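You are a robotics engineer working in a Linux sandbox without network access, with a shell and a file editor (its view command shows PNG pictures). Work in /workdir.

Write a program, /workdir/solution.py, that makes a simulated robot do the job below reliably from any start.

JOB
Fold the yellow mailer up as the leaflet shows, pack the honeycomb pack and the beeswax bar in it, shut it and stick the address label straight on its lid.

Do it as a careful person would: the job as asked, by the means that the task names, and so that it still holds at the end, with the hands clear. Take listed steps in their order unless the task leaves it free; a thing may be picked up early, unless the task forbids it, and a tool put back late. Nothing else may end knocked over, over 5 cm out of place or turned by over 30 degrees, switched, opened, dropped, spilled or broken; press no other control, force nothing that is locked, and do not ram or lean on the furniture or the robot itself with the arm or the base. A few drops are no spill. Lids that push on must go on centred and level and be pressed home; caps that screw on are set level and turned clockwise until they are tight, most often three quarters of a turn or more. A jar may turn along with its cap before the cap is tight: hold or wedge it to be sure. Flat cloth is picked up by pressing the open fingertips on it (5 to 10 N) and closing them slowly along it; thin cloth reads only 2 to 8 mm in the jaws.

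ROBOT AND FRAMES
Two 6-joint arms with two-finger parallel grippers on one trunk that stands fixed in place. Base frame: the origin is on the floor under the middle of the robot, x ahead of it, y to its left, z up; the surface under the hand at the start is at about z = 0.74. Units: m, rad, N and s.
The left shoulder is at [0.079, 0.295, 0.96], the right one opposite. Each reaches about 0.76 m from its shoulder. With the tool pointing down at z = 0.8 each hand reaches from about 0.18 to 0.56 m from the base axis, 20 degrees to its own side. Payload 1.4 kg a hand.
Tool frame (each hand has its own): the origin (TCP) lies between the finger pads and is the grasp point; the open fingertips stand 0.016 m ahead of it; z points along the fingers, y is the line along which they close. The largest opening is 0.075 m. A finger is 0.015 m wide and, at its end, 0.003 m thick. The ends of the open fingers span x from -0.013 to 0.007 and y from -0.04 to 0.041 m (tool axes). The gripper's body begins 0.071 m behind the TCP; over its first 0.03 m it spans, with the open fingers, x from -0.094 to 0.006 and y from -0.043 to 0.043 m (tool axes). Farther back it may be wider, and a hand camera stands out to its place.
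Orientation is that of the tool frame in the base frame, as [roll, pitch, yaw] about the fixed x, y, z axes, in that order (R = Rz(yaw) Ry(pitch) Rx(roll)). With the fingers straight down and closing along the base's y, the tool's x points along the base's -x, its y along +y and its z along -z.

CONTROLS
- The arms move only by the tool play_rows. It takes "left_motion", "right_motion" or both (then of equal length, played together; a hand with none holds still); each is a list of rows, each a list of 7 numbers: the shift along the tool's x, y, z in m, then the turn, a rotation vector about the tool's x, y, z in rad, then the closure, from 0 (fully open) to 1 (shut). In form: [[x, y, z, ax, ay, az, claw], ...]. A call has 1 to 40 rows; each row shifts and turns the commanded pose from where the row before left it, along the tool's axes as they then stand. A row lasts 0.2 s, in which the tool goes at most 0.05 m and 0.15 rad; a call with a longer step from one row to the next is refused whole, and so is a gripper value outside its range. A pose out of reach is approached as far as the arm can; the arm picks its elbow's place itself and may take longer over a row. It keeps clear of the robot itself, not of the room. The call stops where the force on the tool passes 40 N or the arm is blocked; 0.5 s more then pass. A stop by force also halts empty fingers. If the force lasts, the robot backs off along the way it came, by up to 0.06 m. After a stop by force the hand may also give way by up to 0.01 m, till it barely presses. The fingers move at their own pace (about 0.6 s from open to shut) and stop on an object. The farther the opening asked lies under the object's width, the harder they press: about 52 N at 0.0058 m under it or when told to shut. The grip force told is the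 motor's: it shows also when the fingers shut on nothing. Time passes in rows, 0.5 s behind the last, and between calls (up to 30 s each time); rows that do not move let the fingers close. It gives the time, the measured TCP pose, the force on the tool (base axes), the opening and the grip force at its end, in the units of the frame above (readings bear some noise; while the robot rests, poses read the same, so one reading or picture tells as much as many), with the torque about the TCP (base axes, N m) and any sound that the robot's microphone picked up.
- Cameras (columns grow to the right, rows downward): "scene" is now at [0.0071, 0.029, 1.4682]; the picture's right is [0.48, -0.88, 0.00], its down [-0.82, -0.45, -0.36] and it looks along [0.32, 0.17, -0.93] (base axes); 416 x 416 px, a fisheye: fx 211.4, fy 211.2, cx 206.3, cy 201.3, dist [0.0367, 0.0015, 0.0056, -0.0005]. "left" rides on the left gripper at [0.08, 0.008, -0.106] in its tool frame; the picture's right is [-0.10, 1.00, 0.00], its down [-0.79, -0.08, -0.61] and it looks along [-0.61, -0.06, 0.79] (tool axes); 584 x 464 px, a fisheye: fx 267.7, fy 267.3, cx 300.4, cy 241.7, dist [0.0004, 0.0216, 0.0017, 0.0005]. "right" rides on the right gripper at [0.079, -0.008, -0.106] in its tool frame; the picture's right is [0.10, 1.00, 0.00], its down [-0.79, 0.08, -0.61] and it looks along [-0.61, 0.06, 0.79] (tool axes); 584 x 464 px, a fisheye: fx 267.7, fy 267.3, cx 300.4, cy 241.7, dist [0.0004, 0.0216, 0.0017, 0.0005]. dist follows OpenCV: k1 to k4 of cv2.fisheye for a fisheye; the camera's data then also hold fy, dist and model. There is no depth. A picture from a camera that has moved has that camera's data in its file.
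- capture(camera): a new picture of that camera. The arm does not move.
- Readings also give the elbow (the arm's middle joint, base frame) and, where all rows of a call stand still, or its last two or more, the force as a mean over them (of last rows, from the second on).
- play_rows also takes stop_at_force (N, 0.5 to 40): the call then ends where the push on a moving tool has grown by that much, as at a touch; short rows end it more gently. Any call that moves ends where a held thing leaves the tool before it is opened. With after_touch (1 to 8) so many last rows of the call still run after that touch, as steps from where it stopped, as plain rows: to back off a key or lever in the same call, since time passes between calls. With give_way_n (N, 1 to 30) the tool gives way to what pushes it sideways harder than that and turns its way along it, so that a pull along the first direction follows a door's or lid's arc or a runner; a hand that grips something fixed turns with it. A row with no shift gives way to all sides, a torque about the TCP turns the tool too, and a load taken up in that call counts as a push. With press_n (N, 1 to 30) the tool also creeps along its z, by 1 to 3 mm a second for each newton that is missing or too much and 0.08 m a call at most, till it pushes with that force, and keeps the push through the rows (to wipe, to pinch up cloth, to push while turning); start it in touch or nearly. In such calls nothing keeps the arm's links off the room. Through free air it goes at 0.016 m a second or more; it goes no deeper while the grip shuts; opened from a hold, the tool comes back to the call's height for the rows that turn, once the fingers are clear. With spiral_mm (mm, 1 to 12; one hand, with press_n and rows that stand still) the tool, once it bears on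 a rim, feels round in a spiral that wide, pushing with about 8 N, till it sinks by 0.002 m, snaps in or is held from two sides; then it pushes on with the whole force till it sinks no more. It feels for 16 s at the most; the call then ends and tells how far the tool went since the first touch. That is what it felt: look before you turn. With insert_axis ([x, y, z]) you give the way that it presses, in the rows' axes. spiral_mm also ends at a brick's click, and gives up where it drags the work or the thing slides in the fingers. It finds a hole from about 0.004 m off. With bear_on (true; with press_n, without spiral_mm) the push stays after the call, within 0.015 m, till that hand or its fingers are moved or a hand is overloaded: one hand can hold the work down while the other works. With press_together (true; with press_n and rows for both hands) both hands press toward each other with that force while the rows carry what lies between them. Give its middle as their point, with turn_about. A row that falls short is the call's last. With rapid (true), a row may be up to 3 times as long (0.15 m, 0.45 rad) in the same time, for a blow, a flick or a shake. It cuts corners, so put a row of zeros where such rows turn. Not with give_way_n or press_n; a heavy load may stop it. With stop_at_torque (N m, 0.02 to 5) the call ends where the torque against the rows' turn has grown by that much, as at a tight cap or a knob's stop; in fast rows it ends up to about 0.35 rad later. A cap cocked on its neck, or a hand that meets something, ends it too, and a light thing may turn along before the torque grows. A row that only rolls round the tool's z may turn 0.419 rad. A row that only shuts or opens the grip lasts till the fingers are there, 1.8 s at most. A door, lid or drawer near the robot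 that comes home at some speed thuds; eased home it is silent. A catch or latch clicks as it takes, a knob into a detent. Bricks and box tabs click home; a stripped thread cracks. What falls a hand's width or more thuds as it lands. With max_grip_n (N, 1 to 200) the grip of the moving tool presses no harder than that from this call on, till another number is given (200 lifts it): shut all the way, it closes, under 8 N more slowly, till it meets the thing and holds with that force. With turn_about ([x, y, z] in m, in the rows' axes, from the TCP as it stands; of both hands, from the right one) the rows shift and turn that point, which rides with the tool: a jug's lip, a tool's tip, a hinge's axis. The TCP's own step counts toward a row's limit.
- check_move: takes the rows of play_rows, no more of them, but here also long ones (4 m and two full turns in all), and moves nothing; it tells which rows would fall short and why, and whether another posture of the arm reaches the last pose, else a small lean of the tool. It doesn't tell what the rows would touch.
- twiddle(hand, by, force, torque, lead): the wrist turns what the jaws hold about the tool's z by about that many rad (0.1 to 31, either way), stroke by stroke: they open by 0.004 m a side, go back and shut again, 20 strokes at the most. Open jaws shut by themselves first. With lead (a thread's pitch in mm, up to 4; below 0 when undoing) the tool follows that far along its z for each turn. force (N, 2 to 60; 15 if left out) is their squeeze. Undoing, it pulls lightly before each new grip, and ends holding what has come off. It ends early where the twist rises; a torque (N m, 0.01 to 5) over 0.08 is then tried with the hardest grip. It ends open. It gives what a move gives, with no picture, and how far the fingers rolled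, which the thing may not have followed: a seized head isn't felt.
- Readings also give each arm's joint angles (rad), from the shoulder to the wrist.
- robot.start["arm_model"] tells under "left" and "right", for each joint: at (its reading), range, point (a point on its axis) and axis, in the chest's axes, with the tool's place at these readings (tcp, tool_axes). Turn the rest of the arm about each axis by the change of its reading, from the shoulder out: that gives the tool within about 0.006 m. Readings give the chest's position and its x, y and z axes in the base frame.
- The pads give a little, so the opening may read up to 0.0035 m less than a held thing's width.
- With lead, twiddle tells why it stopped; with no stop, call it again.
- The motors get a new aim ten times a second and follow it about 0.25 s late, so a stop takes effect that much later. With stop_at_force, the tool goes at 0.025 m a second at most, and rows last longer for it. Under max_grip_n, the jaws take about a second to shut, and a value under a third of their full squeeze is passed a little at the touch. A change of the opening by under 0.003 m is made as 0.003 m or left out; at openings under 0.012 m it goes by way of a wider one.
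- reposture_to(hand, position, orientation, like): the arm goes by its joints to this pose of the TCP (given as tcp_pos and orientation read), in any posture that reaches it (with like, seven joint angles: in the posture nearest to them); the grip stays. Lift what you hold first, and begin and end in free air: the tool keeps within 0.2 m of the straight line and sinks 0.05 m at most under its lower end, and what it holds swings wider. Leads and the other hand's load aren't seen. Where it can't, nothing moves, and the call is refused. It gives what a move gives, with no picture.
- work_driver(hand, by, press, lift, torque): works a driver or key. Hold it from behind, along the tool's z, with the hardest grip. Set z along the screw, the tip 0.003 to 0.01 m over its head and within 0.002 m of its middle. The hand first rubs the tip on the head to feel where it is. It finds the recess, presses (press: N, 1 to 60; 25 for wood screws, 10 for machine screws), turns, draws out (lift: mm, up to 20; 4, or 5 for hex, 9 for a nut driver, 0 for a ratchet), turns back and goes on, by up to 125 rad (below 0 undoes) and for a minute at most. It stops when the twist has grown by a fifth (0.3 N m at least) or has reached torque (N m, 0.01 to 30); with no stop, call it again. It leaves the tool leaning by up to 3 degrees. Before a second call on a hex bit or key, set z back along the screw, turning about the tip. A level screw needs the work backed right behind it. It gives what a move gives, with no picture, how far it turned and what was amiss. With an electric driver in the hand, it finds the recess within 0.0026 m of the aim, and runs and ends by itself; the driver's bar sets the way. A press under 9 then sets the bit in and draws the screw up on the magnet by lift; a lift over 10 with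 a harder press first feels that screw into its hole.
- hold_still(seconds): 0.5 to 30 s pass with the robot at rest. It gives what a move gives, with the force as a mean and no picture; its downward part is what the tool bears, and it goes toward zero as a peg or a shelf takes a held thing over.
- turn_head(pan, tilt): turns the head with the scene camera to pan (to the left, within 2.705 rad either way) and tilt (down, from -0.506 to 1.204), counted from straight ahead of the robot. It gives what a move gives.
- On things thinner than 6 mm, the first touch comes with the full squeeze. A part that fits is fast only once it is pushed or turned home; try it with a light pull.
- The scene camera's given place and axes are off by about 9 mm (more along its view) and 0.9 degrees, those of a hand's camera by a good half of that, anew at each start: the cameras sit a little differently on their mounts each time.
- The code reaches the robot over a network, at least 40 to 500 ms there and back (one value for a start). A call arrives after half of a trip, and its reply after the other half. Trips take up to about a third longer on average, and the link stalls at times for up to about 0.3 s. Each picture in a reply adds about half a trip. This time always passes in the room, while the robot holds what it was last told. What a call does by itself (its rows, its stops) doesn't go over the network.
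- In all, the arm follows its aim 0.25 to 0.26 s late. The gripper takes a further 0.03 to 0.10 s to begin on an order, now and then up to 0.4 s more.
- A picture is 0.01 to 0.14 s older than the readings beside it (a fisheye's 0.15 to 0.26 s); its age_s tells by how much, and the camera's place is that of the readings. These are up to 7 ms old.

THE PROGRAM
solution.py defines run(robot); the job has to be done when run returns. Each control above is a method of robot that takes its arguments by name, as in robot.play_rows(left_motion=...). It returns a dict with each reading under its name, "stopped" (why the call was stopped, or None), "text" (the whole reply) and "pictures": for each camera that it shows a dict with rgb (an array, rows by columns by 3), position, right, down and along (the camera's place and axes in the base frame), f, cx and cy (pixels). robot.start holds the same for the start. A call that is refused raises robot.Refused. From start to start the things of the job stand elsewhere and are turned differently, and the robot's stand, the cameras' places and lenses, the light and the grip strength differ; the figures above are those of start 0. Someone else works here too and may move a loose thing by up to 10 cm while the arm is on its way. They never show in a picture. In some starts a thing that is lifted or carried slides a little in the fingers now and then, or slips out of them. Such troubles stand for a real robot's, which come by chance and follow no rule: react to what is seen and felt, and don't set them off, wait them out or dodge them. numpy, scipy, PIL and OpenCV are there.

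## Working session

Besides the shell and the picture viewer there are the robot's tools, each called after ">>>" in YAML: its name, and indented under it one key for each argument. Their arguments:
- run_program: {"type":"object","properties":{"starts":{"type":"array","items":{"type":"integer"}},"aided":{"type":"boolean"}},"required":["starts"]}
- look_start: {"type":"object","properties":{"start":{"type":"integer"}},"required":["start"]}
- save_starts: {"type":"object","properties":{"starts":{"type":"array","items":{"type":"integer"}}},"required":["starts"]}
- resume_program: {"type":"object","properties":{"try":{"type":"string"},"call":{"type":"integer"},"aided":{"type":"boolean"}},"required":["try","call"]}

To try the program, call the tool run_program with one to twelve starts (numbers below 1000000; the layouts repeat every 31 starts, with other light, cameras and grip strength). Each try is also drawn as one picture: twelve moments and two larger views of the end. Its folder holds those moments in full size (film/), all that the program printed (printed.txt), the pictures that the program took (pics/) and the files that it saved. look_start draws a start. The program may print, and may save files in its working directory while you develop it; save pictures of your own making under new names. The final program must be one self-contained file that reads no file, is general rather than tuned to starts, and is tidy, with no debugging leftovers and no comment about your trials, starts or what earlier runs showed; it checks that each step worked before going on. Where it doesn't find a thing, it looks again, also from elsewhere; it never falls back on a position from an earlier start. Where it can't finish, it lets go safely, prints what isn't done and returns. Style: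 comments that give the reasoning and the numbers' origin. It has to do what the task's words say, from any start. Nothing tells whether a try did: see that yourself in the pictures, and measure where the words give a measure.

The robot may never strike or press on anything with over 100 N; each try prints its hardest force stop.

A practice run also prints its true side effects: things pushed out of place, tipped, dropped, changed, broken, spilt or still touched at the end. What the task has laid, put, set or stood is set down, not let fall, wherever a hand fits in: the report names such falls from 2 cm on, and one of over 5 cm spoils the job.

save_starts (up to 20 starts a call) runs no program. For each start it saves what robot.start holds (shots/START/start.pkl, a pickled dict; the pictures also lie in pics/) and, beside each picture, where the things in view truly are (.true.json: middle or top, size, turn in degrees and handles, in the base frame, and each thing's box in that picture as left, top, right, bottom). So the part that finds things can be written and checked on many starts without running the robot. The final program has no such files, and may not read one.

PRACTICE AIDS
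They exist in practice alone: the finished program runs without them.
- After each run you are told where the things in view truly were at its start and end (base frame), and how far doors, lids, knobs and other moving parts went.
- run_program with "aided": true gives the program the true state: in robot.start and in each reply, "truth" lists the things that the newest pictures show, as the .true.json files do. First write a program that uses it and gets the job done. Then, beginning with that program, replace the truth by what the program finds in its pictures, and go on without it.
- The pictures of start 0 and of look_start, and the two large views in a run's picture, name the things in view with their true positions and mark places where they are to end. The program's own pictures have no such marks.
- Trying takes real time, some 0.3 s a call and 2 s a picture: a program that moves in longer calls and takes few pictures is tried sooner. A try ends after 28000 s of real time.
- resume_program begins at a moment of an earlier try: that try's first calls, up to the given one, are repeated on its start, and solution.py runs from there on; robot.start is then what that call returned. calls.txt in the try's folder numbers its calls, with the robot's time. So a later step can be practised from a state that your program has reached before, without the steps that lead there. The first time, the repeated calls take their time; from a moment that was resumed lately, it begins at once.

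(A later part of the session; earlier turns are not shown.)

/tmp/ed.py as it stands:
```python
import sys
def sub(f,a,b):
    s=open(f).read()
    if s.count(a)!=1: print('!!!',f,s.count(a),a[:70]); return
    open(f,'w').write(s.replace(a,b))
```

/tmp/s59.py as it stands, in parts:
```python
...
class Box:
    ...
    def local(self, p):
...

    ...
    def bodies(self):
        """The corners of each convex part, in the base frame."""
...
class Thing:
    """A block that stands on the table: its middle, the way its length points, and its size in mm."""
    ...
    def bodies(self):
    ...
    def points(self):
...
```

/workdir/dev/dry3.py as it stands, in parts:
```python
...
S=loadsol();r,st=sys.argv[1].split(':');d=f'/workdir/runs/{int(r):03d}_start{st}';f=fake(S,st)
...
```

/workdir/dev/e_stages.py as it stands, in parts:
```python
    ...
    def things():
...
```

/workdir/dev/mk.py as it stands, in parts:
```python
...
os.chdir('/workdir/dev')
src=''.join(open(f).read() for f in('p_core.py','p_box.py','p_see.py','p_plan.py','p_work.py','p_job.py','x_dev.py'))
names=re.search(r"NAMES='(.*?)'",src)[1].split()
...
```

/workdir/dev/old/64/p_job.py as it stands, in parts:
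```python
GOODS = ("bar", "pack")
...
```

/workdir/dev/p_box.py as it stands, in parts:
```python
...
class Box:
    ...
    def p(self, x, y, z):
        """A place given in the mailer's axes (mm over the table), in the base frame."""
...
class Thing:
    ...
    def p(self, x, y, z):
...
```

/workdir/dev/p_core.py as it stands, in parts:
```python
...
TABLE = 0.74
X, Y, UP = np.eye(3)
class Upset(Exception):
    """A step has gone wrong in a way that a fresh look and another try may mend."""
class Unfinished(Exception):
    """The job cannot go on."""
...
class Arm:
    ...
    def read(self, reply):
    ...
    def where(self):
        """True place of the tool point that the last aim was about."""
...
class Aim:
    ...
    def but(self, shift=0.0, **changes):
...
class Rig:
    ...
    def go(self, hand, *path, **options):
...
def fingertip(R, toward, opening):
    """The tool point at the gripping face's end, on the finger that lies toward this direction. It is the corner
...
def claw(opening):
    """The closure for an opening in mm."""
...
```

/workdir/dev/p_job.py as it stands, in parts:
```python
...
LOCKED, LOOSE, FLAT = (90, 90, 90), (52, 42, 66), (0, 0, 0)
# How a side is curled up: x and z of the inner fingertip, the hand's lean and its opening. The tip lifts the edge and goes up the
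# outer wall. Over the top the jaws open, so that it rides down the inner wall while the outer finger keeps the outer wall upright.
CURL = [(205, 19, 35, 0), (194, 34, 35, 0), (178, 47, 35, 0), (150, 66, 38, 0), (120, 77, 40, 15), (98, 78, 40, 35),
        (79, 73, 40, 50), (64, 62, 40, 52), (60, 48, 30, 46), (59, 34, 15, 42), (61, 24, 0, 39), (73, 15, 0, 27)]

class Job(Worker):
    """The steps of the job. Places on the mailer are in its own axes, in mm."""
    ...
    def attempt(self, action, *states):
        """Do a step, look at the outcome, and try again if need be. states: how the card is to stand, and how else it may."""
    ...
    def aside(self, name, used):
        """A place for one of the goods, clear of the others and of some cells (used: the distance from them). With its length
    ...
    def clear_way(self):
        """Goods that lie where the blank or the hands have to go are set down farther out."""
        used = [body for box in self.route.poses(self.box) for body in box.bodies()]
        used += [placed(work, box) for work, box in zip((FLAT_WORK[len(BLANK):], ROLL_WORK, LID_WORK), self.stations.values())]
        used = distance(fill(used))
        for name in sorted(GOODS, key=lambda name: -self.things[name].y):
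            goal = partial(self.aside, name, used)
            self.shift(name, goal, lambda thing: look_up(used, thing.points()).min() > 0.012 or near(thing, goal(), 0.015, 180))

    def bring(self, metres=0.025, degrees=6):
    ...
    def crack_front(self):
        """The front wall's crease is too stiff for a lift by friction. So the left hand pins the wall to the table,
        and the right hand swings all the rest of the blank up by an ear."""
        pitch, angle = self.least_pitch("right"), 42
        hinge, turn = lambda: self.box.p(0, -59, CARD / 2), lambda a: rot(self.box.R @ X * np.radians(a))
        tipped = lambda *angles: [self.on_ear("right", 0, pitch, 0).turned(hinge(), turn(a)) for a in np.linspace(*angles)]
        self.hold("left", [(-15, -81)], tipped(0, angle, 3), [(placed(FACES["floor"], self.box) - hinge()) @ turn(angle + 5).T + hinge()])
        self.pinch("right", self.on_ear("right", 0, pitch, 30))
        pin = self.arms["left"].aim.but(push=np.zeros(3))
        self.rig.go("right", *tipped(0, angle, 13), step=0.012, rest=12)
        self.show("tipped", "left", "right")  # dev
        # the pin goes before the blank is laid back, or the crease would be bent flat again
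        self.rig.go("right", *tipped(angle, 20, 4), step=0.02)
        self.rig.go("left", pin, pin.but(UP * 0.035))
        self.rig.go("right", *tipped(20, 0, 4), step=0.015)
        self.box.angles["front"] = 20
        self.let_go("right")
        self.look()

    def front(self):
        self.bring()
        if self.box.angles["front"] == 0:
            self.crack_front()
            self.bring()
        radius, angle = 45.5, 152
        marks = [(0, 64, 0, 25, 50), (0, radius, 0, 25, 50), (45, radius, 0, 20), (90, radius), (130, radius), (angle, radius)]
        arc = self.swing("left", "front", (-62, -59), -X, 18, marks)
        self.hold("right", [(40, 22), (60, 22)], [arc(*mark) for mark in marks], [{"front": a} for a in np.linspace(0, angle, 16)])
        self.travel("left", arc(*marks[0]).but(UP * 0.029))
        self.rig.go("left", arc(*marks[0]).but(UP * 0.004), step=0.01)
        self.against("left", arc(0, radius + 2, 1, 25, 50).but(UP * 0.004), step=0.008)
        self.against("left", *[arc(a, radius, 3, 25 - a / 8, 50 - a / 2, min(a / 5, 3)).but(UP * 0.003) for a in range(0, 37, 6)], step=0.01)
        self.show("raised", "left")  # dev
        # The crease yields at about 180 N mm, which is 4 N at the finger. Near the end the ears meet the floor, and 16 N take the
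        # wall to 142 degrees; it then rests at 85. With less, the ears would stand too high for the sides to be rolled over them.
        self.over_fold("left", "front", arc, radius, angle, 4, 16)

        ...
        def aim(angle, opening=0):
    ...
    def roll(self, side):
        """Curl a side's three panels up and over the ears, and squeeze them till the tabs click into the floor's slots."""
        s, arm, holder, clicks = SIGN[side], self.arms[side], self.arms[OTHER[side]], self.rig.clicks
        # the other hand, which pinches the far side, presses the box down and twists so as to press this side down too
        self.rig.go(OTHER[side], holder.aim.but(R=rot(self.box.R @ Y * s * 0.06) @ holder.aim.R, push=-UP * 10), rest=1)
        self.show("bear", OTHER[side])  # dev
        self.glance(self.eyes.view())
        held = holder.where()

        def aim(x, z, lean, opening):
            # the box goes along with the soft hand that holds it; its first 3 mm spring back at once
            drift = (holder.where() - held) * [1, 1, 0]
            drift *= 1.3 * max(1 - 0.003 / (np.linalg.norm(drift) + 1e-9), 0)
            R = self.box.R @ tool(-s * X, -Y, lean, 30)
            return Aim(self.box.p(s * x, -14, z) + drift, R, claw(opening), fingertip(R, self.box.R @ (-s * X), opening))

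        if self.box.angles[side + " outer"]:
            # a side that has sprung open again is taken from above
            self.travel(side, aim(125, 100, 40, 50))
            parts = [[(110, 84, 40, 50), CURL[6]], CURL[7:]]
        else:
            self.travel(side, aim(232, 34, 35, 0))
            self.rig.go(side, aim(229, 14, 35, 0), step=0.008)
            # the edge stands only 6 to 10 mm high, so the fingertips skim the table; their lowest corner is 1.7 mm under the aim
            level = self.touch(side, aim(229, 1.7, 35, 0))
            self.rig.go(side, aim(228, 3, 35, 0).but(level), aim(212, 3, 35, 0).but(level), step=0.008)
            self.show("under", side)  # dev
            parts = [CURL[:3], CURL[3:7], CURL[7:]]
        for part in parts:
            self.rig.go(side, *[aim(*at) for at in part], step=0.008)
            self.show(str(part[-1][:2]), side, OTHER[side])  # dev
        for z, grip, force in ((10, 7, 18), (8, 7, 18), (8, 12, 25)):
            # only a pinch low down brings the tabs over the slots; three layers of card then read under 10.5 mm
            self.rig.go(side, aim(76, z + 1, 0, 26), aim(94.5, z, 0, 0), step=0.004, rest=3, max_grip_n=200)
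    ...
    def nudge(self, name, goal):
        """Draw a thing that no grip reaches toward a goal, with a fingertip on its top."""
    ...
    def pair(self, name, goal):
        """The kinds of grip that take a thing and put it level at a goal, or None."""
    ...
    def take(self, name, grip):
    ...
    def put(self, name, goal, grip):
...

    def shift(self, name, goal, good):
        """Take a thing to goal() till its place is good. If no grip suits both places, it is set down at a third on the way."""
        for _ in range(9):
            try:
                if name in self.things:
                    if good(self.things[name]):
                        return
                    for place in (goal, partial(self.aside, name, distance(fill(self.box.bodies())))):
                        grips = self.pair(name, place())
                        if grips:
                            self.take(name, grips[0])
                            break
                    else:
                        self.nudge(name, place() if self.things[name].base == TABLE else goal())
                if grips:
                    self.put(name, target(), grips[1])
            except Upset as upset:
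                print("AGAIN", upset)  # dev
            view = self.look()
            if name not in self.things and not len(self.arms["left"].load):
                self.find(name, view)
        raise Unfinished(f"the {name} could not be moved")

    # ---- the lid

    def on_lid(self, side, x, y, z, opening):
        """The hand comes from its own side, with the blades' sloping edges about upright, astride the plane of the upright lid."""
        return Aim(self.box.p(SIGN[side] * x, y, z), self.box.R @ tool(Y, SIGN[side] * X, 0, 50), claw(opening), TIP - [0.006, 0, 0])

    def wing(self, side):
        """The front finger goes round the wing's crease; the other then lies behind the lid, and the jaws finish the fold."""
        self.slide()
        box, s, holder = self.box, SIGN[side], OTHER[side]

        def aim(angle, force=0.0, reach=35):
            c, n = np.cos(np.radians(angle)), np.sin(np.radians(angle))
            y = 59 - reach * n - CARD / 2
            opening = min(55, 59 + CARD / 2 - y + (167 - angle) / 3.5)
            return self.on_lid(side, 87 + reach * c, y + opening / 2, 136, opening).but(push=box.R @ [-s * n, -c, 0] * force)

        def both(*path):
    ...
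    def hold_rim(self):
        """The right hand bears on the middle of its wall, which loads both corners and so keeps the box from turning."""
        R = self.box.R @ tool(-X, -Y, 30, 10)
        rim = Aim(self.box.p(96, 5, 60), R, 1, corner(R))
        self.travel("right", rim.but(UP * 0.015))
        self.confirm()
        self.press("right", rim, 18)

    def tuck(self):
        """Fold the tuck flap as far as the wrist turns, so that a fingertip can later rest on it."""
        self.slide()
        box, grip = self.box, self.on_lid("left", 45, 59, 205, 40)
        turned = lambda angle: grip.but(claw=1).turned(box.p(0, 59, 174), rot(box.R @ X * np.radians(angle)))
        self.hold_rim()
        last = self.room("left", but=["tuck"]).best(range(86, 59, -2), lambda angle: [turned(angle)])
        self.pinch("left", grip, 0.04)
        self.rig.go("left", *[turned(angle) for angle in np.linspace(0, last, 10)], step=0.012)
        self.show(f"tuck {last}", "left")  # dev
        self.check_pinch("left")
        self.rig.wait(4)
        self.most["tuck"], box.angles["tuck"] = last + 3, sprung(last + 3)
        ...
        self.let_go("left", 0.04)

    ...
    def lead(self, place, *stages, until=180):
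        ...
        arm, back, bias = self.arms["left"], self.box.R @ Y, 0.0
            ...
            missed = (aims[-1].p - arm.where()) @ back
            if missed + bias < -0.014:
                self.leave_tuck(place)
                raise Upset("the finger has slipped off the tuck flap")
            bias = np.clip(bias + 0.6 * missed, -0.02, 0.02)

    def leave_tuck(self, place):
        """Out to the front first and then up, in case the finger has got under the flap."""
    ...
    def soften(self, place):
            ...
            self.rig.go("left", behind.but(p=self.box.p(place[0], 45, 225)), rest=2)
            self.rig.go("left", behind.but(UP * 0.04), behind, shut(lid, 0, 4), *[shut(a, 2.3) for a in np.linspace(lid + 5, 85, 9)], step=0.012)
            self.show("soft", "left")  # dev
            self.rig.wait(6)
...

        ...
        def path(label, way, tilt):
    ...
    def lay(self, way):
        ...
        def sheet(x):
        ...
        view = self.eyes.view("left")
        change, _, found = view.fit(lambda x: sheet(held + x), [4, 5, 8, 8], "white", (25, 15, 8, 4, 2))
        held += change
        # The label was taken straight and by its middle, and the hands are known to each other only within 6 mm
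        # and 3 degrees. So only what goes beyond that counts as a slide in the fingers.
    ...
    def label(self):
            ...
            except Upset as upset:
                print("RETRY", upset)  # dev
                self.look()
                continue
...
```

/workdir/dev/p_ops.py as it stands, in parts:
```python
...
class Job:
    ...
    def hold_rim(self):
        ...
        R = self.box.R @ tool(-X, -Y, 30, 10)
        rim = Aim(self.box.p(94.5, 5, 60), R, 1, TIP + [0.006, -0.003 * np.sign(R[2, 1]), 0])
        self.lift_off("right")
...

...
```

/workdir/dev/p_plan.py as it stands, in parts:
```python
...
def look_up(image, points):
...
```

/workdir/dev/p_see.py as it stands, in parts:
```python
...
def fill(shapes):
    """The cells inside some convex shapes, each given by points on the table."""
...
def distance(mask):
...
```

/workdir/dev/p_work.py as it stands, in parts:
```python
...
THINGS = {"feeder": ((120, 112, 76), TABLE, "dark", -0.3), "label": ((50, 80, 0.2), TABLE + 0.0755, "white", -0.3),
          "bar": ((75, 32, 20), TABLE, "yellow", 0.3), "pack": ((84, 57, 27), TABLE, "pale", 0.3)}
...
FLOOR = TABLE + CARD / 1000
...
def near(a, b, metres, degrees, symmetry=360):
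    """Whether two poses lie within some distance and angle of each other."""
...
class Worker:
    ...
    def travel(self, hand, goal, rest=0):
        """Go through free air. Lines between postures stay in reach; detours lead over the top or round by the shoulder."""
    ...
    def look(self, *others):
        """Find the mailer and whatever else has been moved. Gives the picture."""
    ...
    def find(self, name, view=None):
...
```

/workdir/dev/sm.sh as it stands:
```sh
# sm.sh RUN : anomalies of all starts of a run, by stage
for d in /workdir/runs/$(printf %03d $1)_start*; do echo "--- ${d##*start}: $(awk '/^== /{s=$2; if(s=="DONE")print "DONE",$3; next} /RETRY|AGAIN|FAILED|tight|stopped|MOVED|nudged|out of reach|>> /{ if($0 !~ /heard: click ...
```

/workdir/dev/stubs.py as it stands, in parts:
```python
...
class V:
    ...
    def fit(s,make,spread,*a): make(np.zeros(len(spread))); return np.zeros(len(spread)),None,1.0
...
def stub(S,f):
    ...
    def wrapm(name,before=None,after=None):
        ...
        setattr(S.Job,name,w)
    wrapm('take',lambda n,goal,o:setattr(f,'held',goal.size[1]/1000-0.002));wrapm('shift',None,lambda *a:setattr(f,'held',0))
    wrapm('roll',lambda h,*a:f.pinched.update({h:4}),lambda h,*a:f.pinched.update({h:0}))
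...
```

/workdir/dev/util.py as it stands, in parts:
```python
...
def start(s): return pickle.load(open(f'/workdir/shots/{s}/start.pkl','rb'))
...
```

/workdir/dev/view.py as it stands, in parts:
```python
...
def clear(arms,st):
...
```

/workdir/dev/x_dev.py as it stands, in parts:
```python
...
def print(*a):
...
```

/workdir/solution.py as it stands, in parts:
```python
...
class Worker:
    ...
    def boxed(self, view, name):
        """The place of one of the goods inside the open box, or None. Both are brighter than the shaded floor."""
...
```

```bash
cd /workdir/dev; cat > /tmp/e4.py <<'E'
import sys; sys.path.insert(0,'/tmp')
from ed import sub
s=open('p_job.py').read()
a=s.index('    def shift(self, name, goal, good):'); b=s.index('    # ---- the lid')
s=s[:a]+'''    def shift(self, name, goal, good):
        """Take a thing to goal() till its place is good. If no grip suits both places, it is set down at a third on the way."""
        spare = grips = None
        for _ in range(10):
            thing = self.things.get(name)
            if thing and good(thing):
                return
            try:
                if thing:
                    spare, grips = None, self.pair(name, goal())
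                    if not grips:
                        spare = self.aside(name, distance(fill(self.box.bodies())))
                        grips = self.pair(name, spare)
                    if grips:
                        self.take(name, grips[0])
                    else:
                        self.nudge(name, spare if thing.base == TABLE else goal())
                if grips:
                    self.put(name, spare or goal(), grips[1])
            except Upset as upset:
                print("Trying again:", upset)
            view = self.look()
            if not len(self.arms["left"].load):
                self.find(name, view)
        raise Unfinished(f"the {name} could not be moved")

    def pack(self):
        """The goods lie side by side, lengthwise from front to back. The pack goes first, to the far side."""
        slot = lambda name, x: Thing(*self.box.p(x, 4, 0)[:2], self.box.yaw + 90, THINGS[name][0], FLOOR)

        def good(thing, alone=False):
            # clear of where the wings and the tuck flap come down; the first thing has to leave one half of the floor free
            x, y, _ = np.transpose([self.box.local(p) for p in thing.bodies()[0]])
            return thing.base == FLOOR and np.abs(x).max() < 84 and y.min() > -53 and not (alone and min(x.max(), -x.min()) > 10)

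        self.attempt(self.slide)
        self.shift("pack", partial(slot, "pack", 30), partial(good, alone=True))
        self.attempt(self.slide)
        self.shift("bar", partial(slot, "bar", -42 * np.sign(self.box.local(self.things["pack"].p(0, 0, 0))[0])), good)
        for name in GOODS:
            del self.things[name]

'''+s[b:]
open('p_job.py','w').write(s)
sub('p_job.py','''            goal = partial(self.aside, name, used)
            self.shift(name, goal, lambda thing: look_up(used, thing.points()).min() > 0.012 or near(thing, goal(), 0.015, 180))
''','''            clear = lambda thing: look_up(used, thing.points()).min() > 0.012
            if not clear(self.things[name]):
                goal = self.aside(name, used)
                self.shift(name, lambda: goal, lambda thing: clear(thing) or near(thing, goal, 0.015, 180))
''')
# --- holder on the rim
sub('p_job.py','''self.box.p(96, 5, 60), R, 1''','''self.box.p(94.5, 5, 60), R, 1''')
sub('p_job.py','''    def tuck(self):''','''    def held(self):
        """Whether the right hand still bears on the rim. Without it, the left hand would push the whole box away."""
        return self.arms["right"].force[2] > 9

    def tuck(self):''')
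sub('p_job.py','''            if missed + bias < -0.014:
                self.leave_tuck(place)
                raise Upset("the finger has slipped off the tuck flap")''','''            if missed + bias < -0.014 or not self.held():
                self.leave_tuck(place)
                raise Upset("a finger has slipped off the box")''')
sub('p_job.py','''            self.rig.go("left", behind.but(UP * 0.04), behind, shut(lid, 0, 4), *[shut(a, 2.3) for a in np.linspace(lid + 5, 85, 9)], step=0.012)
''','''            self.rig.go("left", behind.but(UP * 0.04), behind, shut(lid, 0, 4), step=0.012)
            for angles in np.linspace(lid + 5, 85, 12).reshape(4, 3):
                if not self.held():
                    self.rig.go("left", shut(max(angles[0] - 30, lid), 0, 30), step=0.02)
                    raise Upset("a finger has slipped off the box")
                self.rig.go("left", *[shut(a, 2.3) for a in angles], step=0.012)
''')
sub('p_job.py','''"left")  # dev
            self.most = {name''','''"left", "right")  # dev
            self.most = {name''')
# --- roll
sub('p_job.py','''        (79, 73, 40, 50), (64, 62, 40, 52), (60, 48, 30, 46), (59, 34, 15, 42), (61, 24, 0, 39), (73, 15, 0, 27)]''',
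'''        (79, 73, 32, 58), (64, 62, 18, 70), (60, 50, 6, 70), (60, 40, 0, 58), (60, 31, 0, 43), (61, 24, 0, 39), (73, 15, 0, 27)]''')
sub('p_job.py','''CURL = [(205, 19, 35, 0), (194, 34, 35, 0), (178, 47, 35, 0), (150''','''CURL = [(205, 19, 35, 0, 2), (194, 34, 35, 0, 2), (178, 47, 35, 0, 2), (150''')
sub('p_job.py','''# How a side is curled up: x and z of the inner fingertip, the hand's lean and its opening. The tip lifts the edge and goes up the
# outer wall. Over the top the jaws open, so that it rides down the inner wall while the outer finger keeps the outer wall upright.''',
'''# How a side is curled up: x and z of the inner fingertip, the hand's lean, its opening and its push. The tip lifts the edge and goes up
# the outer wall. Over the top the jaws open, so that it rides down the inner wall while the outer finger keeps the outer wall upright.''')
sub('p_job.py','''        def aim(x, z, lean, opening):
            # the box goes along''','''        def aim(x, z, lean, opening, push=0):
            # the box goes along''')
sub('p_job.py''',''' + drift, R, claw(opening), fingertip(R, self.box.R @ (-s * X), opening))''',''' + drift, R, claw(opening), fingertip(R, inward, opening), inward * push)''')
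sub('p_job.py','''        held = holder.where()
''','''        held, inward = holder.where(), self.box.R @ (-s * X)
''')
sub('p_job.py','''            self.travel(side, aim(125, 100, 40, 50))
            parts = [[(110, 84, 40, 50), CURL[6]], CURL[7:]]''','''            self.travel(side, aim(104, 100, 18, 70))
            parts = [[(102, 62, 18, 70), (80, 60, 18, 70)], CURL[8:]]''')
sub('p_job.py','''aim(212, 3, 35, 0).but(level), step=0.008)''','''aim(212, 3, 35, 0, 2).but(level), step=0.008)''')
# --- label in the hand
sub('p_job.py','''        change, _, found = view.fit(lambda x: sheet(held + x), [4, 5, 8, 8], "white", (25, 15, 8, 4, 2))
        held += change
''','''        # a large turn is believed only if it explains the outline clearly better than a small one
        small, large = [view.fit(lambda x: sheet(held + x), [4, 5, turn, 3], "white", (25, 15, 8, 4, 2)) for turn in (2, 8)]
        change, _, found = large if large[2] > small[2] + 0.1 else small
        held += change
''')
sub('p_job.py','''                print("RETRY", upset)  # dev
''','''                print("Trying again:", upset)
''')
sub('sm.sh','RETRY|AGAIN','RETRY|Trying')
sub('stubs.py','''wrapm('take',lambda n,goal,o:setattr(f,'held',goal.size[1]/1000-0.002));wrapm('shift',None,lambda *a:setattr(f,'held',0))''',
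'''wrapm('take',lambda n,g:setattr(f,'held',S.THINGS[n][0][1]/1000-0.002));wrapm('put',None,lambda *a:setattr(f,'held',0))
    S.Job.boxed=lambda s,v,n:s.things[n] if s.things[n].base==S.FLOOR else None''')
E
python3 /tmp/e4.py; python3 mk.py find label; cat dry3.py; cat dry4.py
```

```text
"""dry3.py RUN:START [TO]: whole job kinematically, from the survey view of a run; looks are stubbed"""
from stubs import *
S=loadsol();r,st=sys.argv[1].split(':');d=f'/workdir/runs/{int(r):03d}_start{st}';f=fake(S,st)
P=pickle.load(open(d+'/plan.pkl','rb'));view=S.View(P['lens'],P['p'],P['R']);view.source=('scene',None,None)
job=S.Job(S.Spy(f));S.Dev.job=job;S.Eyes.view=lambda s,*a:view;S.Job.calibrate=lambda s,n:None;job.survey();stub(S,f)
for name,(_,g) in list(zip(S.NAMES,job.steps()))[1:]:
    job.tag=name;S.print('==',name);g()
    if sys.argv[2:]==[name]: break
finish(S,job,f)
"""dry4.py START...: turn + label kinematically for any layout, from true places"""
from stubs import *
from t_peel import lab,S
import copy
for st in map(int,sys.argv[1:]):
    f=fake(S,st);job=S.Job(S.Spy(f));S.Dev.job=job;S.Dev.rec=[]
    if st==int(sys.argv[1]): stub(S,f)
    l=lab(st);c=l.p(0,42,0);job.things=dict(label=l,feeder=S.Thing(c[0],c[1],l.yaw,(120,112,76)))
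    A={n:90 for n in S.PANELS};job.box=S.Box(.39,.07,-90,A);job.stations=dict(lid=S.Box(.39,.07,-90))
    S.print('== start',st);job.tag='stow';job.stow();job.tag='turn';job.turn_box();job.tag='label'
    try: job.label()
    except Exception as e: S.print('RETRY',repr(e))
    worst={}
    for r in S.Dev.rec:
        P=[job.arms[h].shape(r['q'][h],1-r['w'][h]/0.075) for h in S.HANDS]
        d=min(cKDTree(P[0]).query(P[1],distance_upper_bound=.1)[0].min(),.1);t=min(cKDTree(S.TRUNK).query(np.vstack(P),distance_upper_bound=.1)[0].min(),.1)
        worst[r['tag']]=np.minimum(worst.get(r['tag'],1),[d,t])
    S.print('== clear',' '.join(f'{k}:{v[0]*1000:.0f}/{v[1]*1000:.0f}' for k,v in worst.items() if k!='stow'))
print(os.popen('grep "^==\\|reach\\|tight\\|peel \\|RETRY" log.txt | cut -c1-110 | sed "s/np.float64//g"').read().replace('\n','; ').replace('== start','\n'))
```

```bash
cd /workdir/dev; sed -i 's/grep "^==\\\\|reach\\\\|tight\\\\|stations\\\\|RETRY"/grep "^==\\\\|reach\\\\|tight\\\\|stations\\\\|RETRY\\\\|Trying\\\\|grip\\\\|nudge"/' stubs.py; grep -n "chdir" dry.py; for s in 64:40 64:101 64:23; do timeout 280 python3 dry3.py $s tuck 2>&1 | tail -5; done
```

```text
4:os.makedirs('/tmp/dry',exist_ok=True);os.chdir('/tmp/dry')
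time 691 calls 255
hands/trunk :100/100 bring:100/100 rbe:41/100 front:37/41 lfe:43/100 lbe:43/100 rfe:37/100 lr:40/84 rr:45/47 pack:100/47 rw:85/100 lw:85/100 tuck:100/59
stations [((0.4), (-0.03)), ((0.39), (-0.01)), ((0.39), np.f; == bring; == rbe; == front; == lfe; == lbe; == rfe; tight left 0.71; == lr; == rr; == pack; tight left 0.3; grip (0, 1); tight left 0.74; grip (40, -1); tight left 0.76; grip (40, 1); == rw; == lw; == tuck; 
            ~~~~~~~~~~^^^^^^^^^^^^
  File "/workdir/dev/stubs.py", line 32, in <lambda>
    S.Job.boxed=lambda s,v,n:s.things[n] if s.things[n].base==S.FLOOR else None
                                            ~~~~~~~~^^^
KeyError: 'pack'
time 654 calls 238
hands/trunk :100/100 bring:100/49 rbe:41/100 front:37/42 lfe:43/100 lbe:43/100 rfe:37/100 lr:38/74 rr:31/57 pack:100/32 rw:85/100 lw:85/100 tuck:100/60
stations [((0.4), (-0.025)), ((0.4), (0.075)), ((0.39), np.f; == bring; == rbe; == front; == lfe; == lbe; == rfe; tight left 0.7; == lr; == rr; == pack; tight left 0.74; grip (40, -1); tight left 0.57; grip (40, 1); == rw; == lw; == tuck; 
```

```bash
cd /workdir/dev; sed -i 's/hasattr(a,.last.) and abs(a.last.p\[1\])<0.5 :/hasattr(a,"last") and (abs(a.last.p[1])<0.5 or h=="left" and f.held):/' stubs.py; sed -i 's/partial(slot, "pack", 30)/partial(slot, "pack", 29)/; s/partial(slot, "bar", -42 \*/partial(slot, "bar", -40 */' p_job.py; python3 mk.py find label; ls -d ../runs/06*/plan.pkl | sed 's/.*runs.//; s/.plan.pkl//' | tr '\n' ' '; for s in 64:101 64:15; do timeout 280 python3 dry3.py $s pack 2>&1 | tail -3; done
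```

```text
060_start10 060_start19 060_start2 060_start27 060_start3 060_start7 060_start8 061_start1 061_start11 061_start16 061_start2 061_start22 061_start25 061_start27 061_start30 062_start0 062_start11 062_start12 062_start13 062_start14 062_start15 062_start2 062_start30 062_start4 062_start5 062_start6 062_start9 063_start15 063_start17 063_start18 063_start20 063_start21 063_start23 063_start24 063_start26 063_start28 063_start29 063_start4 063_start6 064_start101 064_start146 064_start15 064_start17 064_start21 064_start213 064_start23 064_start312 064_start40 064_start419 064_start42 064_start44 time 680 calls 250
hands/trunk :100/100 bring:100/50 rbe:50/100 front:40/39 lfe:43/100 lbe:43/100 rfe:28/100 lr:30/66 rr:32/52 pack:100/47
stations [((0.395), (0.125)), ((0.395), (0.24)), ((0.39), np; == bring; grip (32, -1); grip (0, 1); == rbe; == front; == lfe; == lbe; == rfe; tight left 0.57; == lr; == rr; == pack; grip (40, -1); grip (40, -1); 
time 634 calls 243
hands/trunk :100/100 bring:100/87 rbe:49/100 front:37/41 lfe:43/100 lbe:58/100 rfe:37/100 lr:51/81 rr:45/57 pack:100/47
stations [((0.4), (-0.075)), ((0.4), (-0.005)), ((0.39), np.; == bring; grip (0, 1); grip (0, 1); == rbe; == front; == lfe; == lbe; == rfe; tight left 0.76; == lr; == rr; == pack; grip (40, -1); grip (40, -1); 
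```

```bash
cd /workdir/dev
cat >> x_dev.py <<'E'
_put=Job.put
def put(job,name,goal,grip):
    if TRIAL and name=='pack' and goal.base==FLOOR and not hasattr(job,'tried') and round(job.rig.robot.start['left_tcp_pos'][0]*1e4)%4==0:
        job.tried=1;print('Trying a misplaced pack');goal=Thing(*job.box.p(0,4,0)[:2],goal.yaw+10,goal.size,FLOOR)
    _put(job,name,goal,grip)
Job.put=put;TRIAL=True
E
python3 mk.py find label; cp ../solution.py /tmp/sol65.py; cat dry.py | head -20
```

```text
"""kinematic stand-in for the robot: checks reach, row limits and clearances"""
import sys,os,pickle,importlib.util,numpy as np
from scipy.spatial.transform import Rotation as Rot
os.makedirs('/tmp/dry',exist_ok=True);os.chdir('/tmp/dry')
def loadsol(path='/workdir/solution.py'):
    sp=importlib.util.spec_from_file_location('sol',path);m=importlib.util.module_from_spec(sp);sp.loader.exec_module(m);return m
class Fake:
    dry=1
    class Refused(Exception): pass
    def __init__(s,S,start):
        s.S=S;s.start=start;s.r=dict(start,text='');s.t=0;s.n=0
        s.a={h:S.Arm(h,start) for h in('left','right')};s.w={h:0.075 for h in s.a};s.real={h:a.q for h,a in s.a.items()}
        row=S.Arm.row;s.plan={h:[] for h in s.a}
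        def spy(a,aim):
            o=row(a,aim);s.plan[a.name].append((o,a.q_goal,aim));return o
        S.Arm.row=spy
    def load(s,job):
        for h,a in job.arms.items(): s.a[h].cmd=a.cmd;s.real[h]=s.a[h].q=a.q_goal;s.w[h]=0.075*(1-a.aim.claw);s.r.update({h+'_joint angles':list(np.insert(a.q_goal,2,0)),h+'_grip_width':s.w[h]})
    def play_rows(s,left_motion=None,right_motion=None,**k):
        s.n+=1;M={h:r for h,r in(('left',left_motion),('right',right_motion)) if r};n=len(left_motion or right_motion);assert n<=40;tr=[]
```

```bash
cd /workdir/dev; cat > alldry.sh <<'E'
# all layouts kinematically up to a stage
for r in 62:0 61:1 62:2 60:3 63:4 62:5 63:6 60:7 60:8 62:9 60:10 62:11 62:12 62:13 62:14 63:15 61:16 63:17 63:18 60:19 63:20 63:21 61:22 63:23 63:24 61:25 63:26 61:27 63:28 63:29 62:30; do echo "--- $r"; nice -n 19 python3 dry3.py $r $1 2>&1 | tail -3; done
E
(nohup bash alldry.sh pack > /tmp/alldry.txt 2>&1 &) ; sleep 1; echo started
```

```text
started
```

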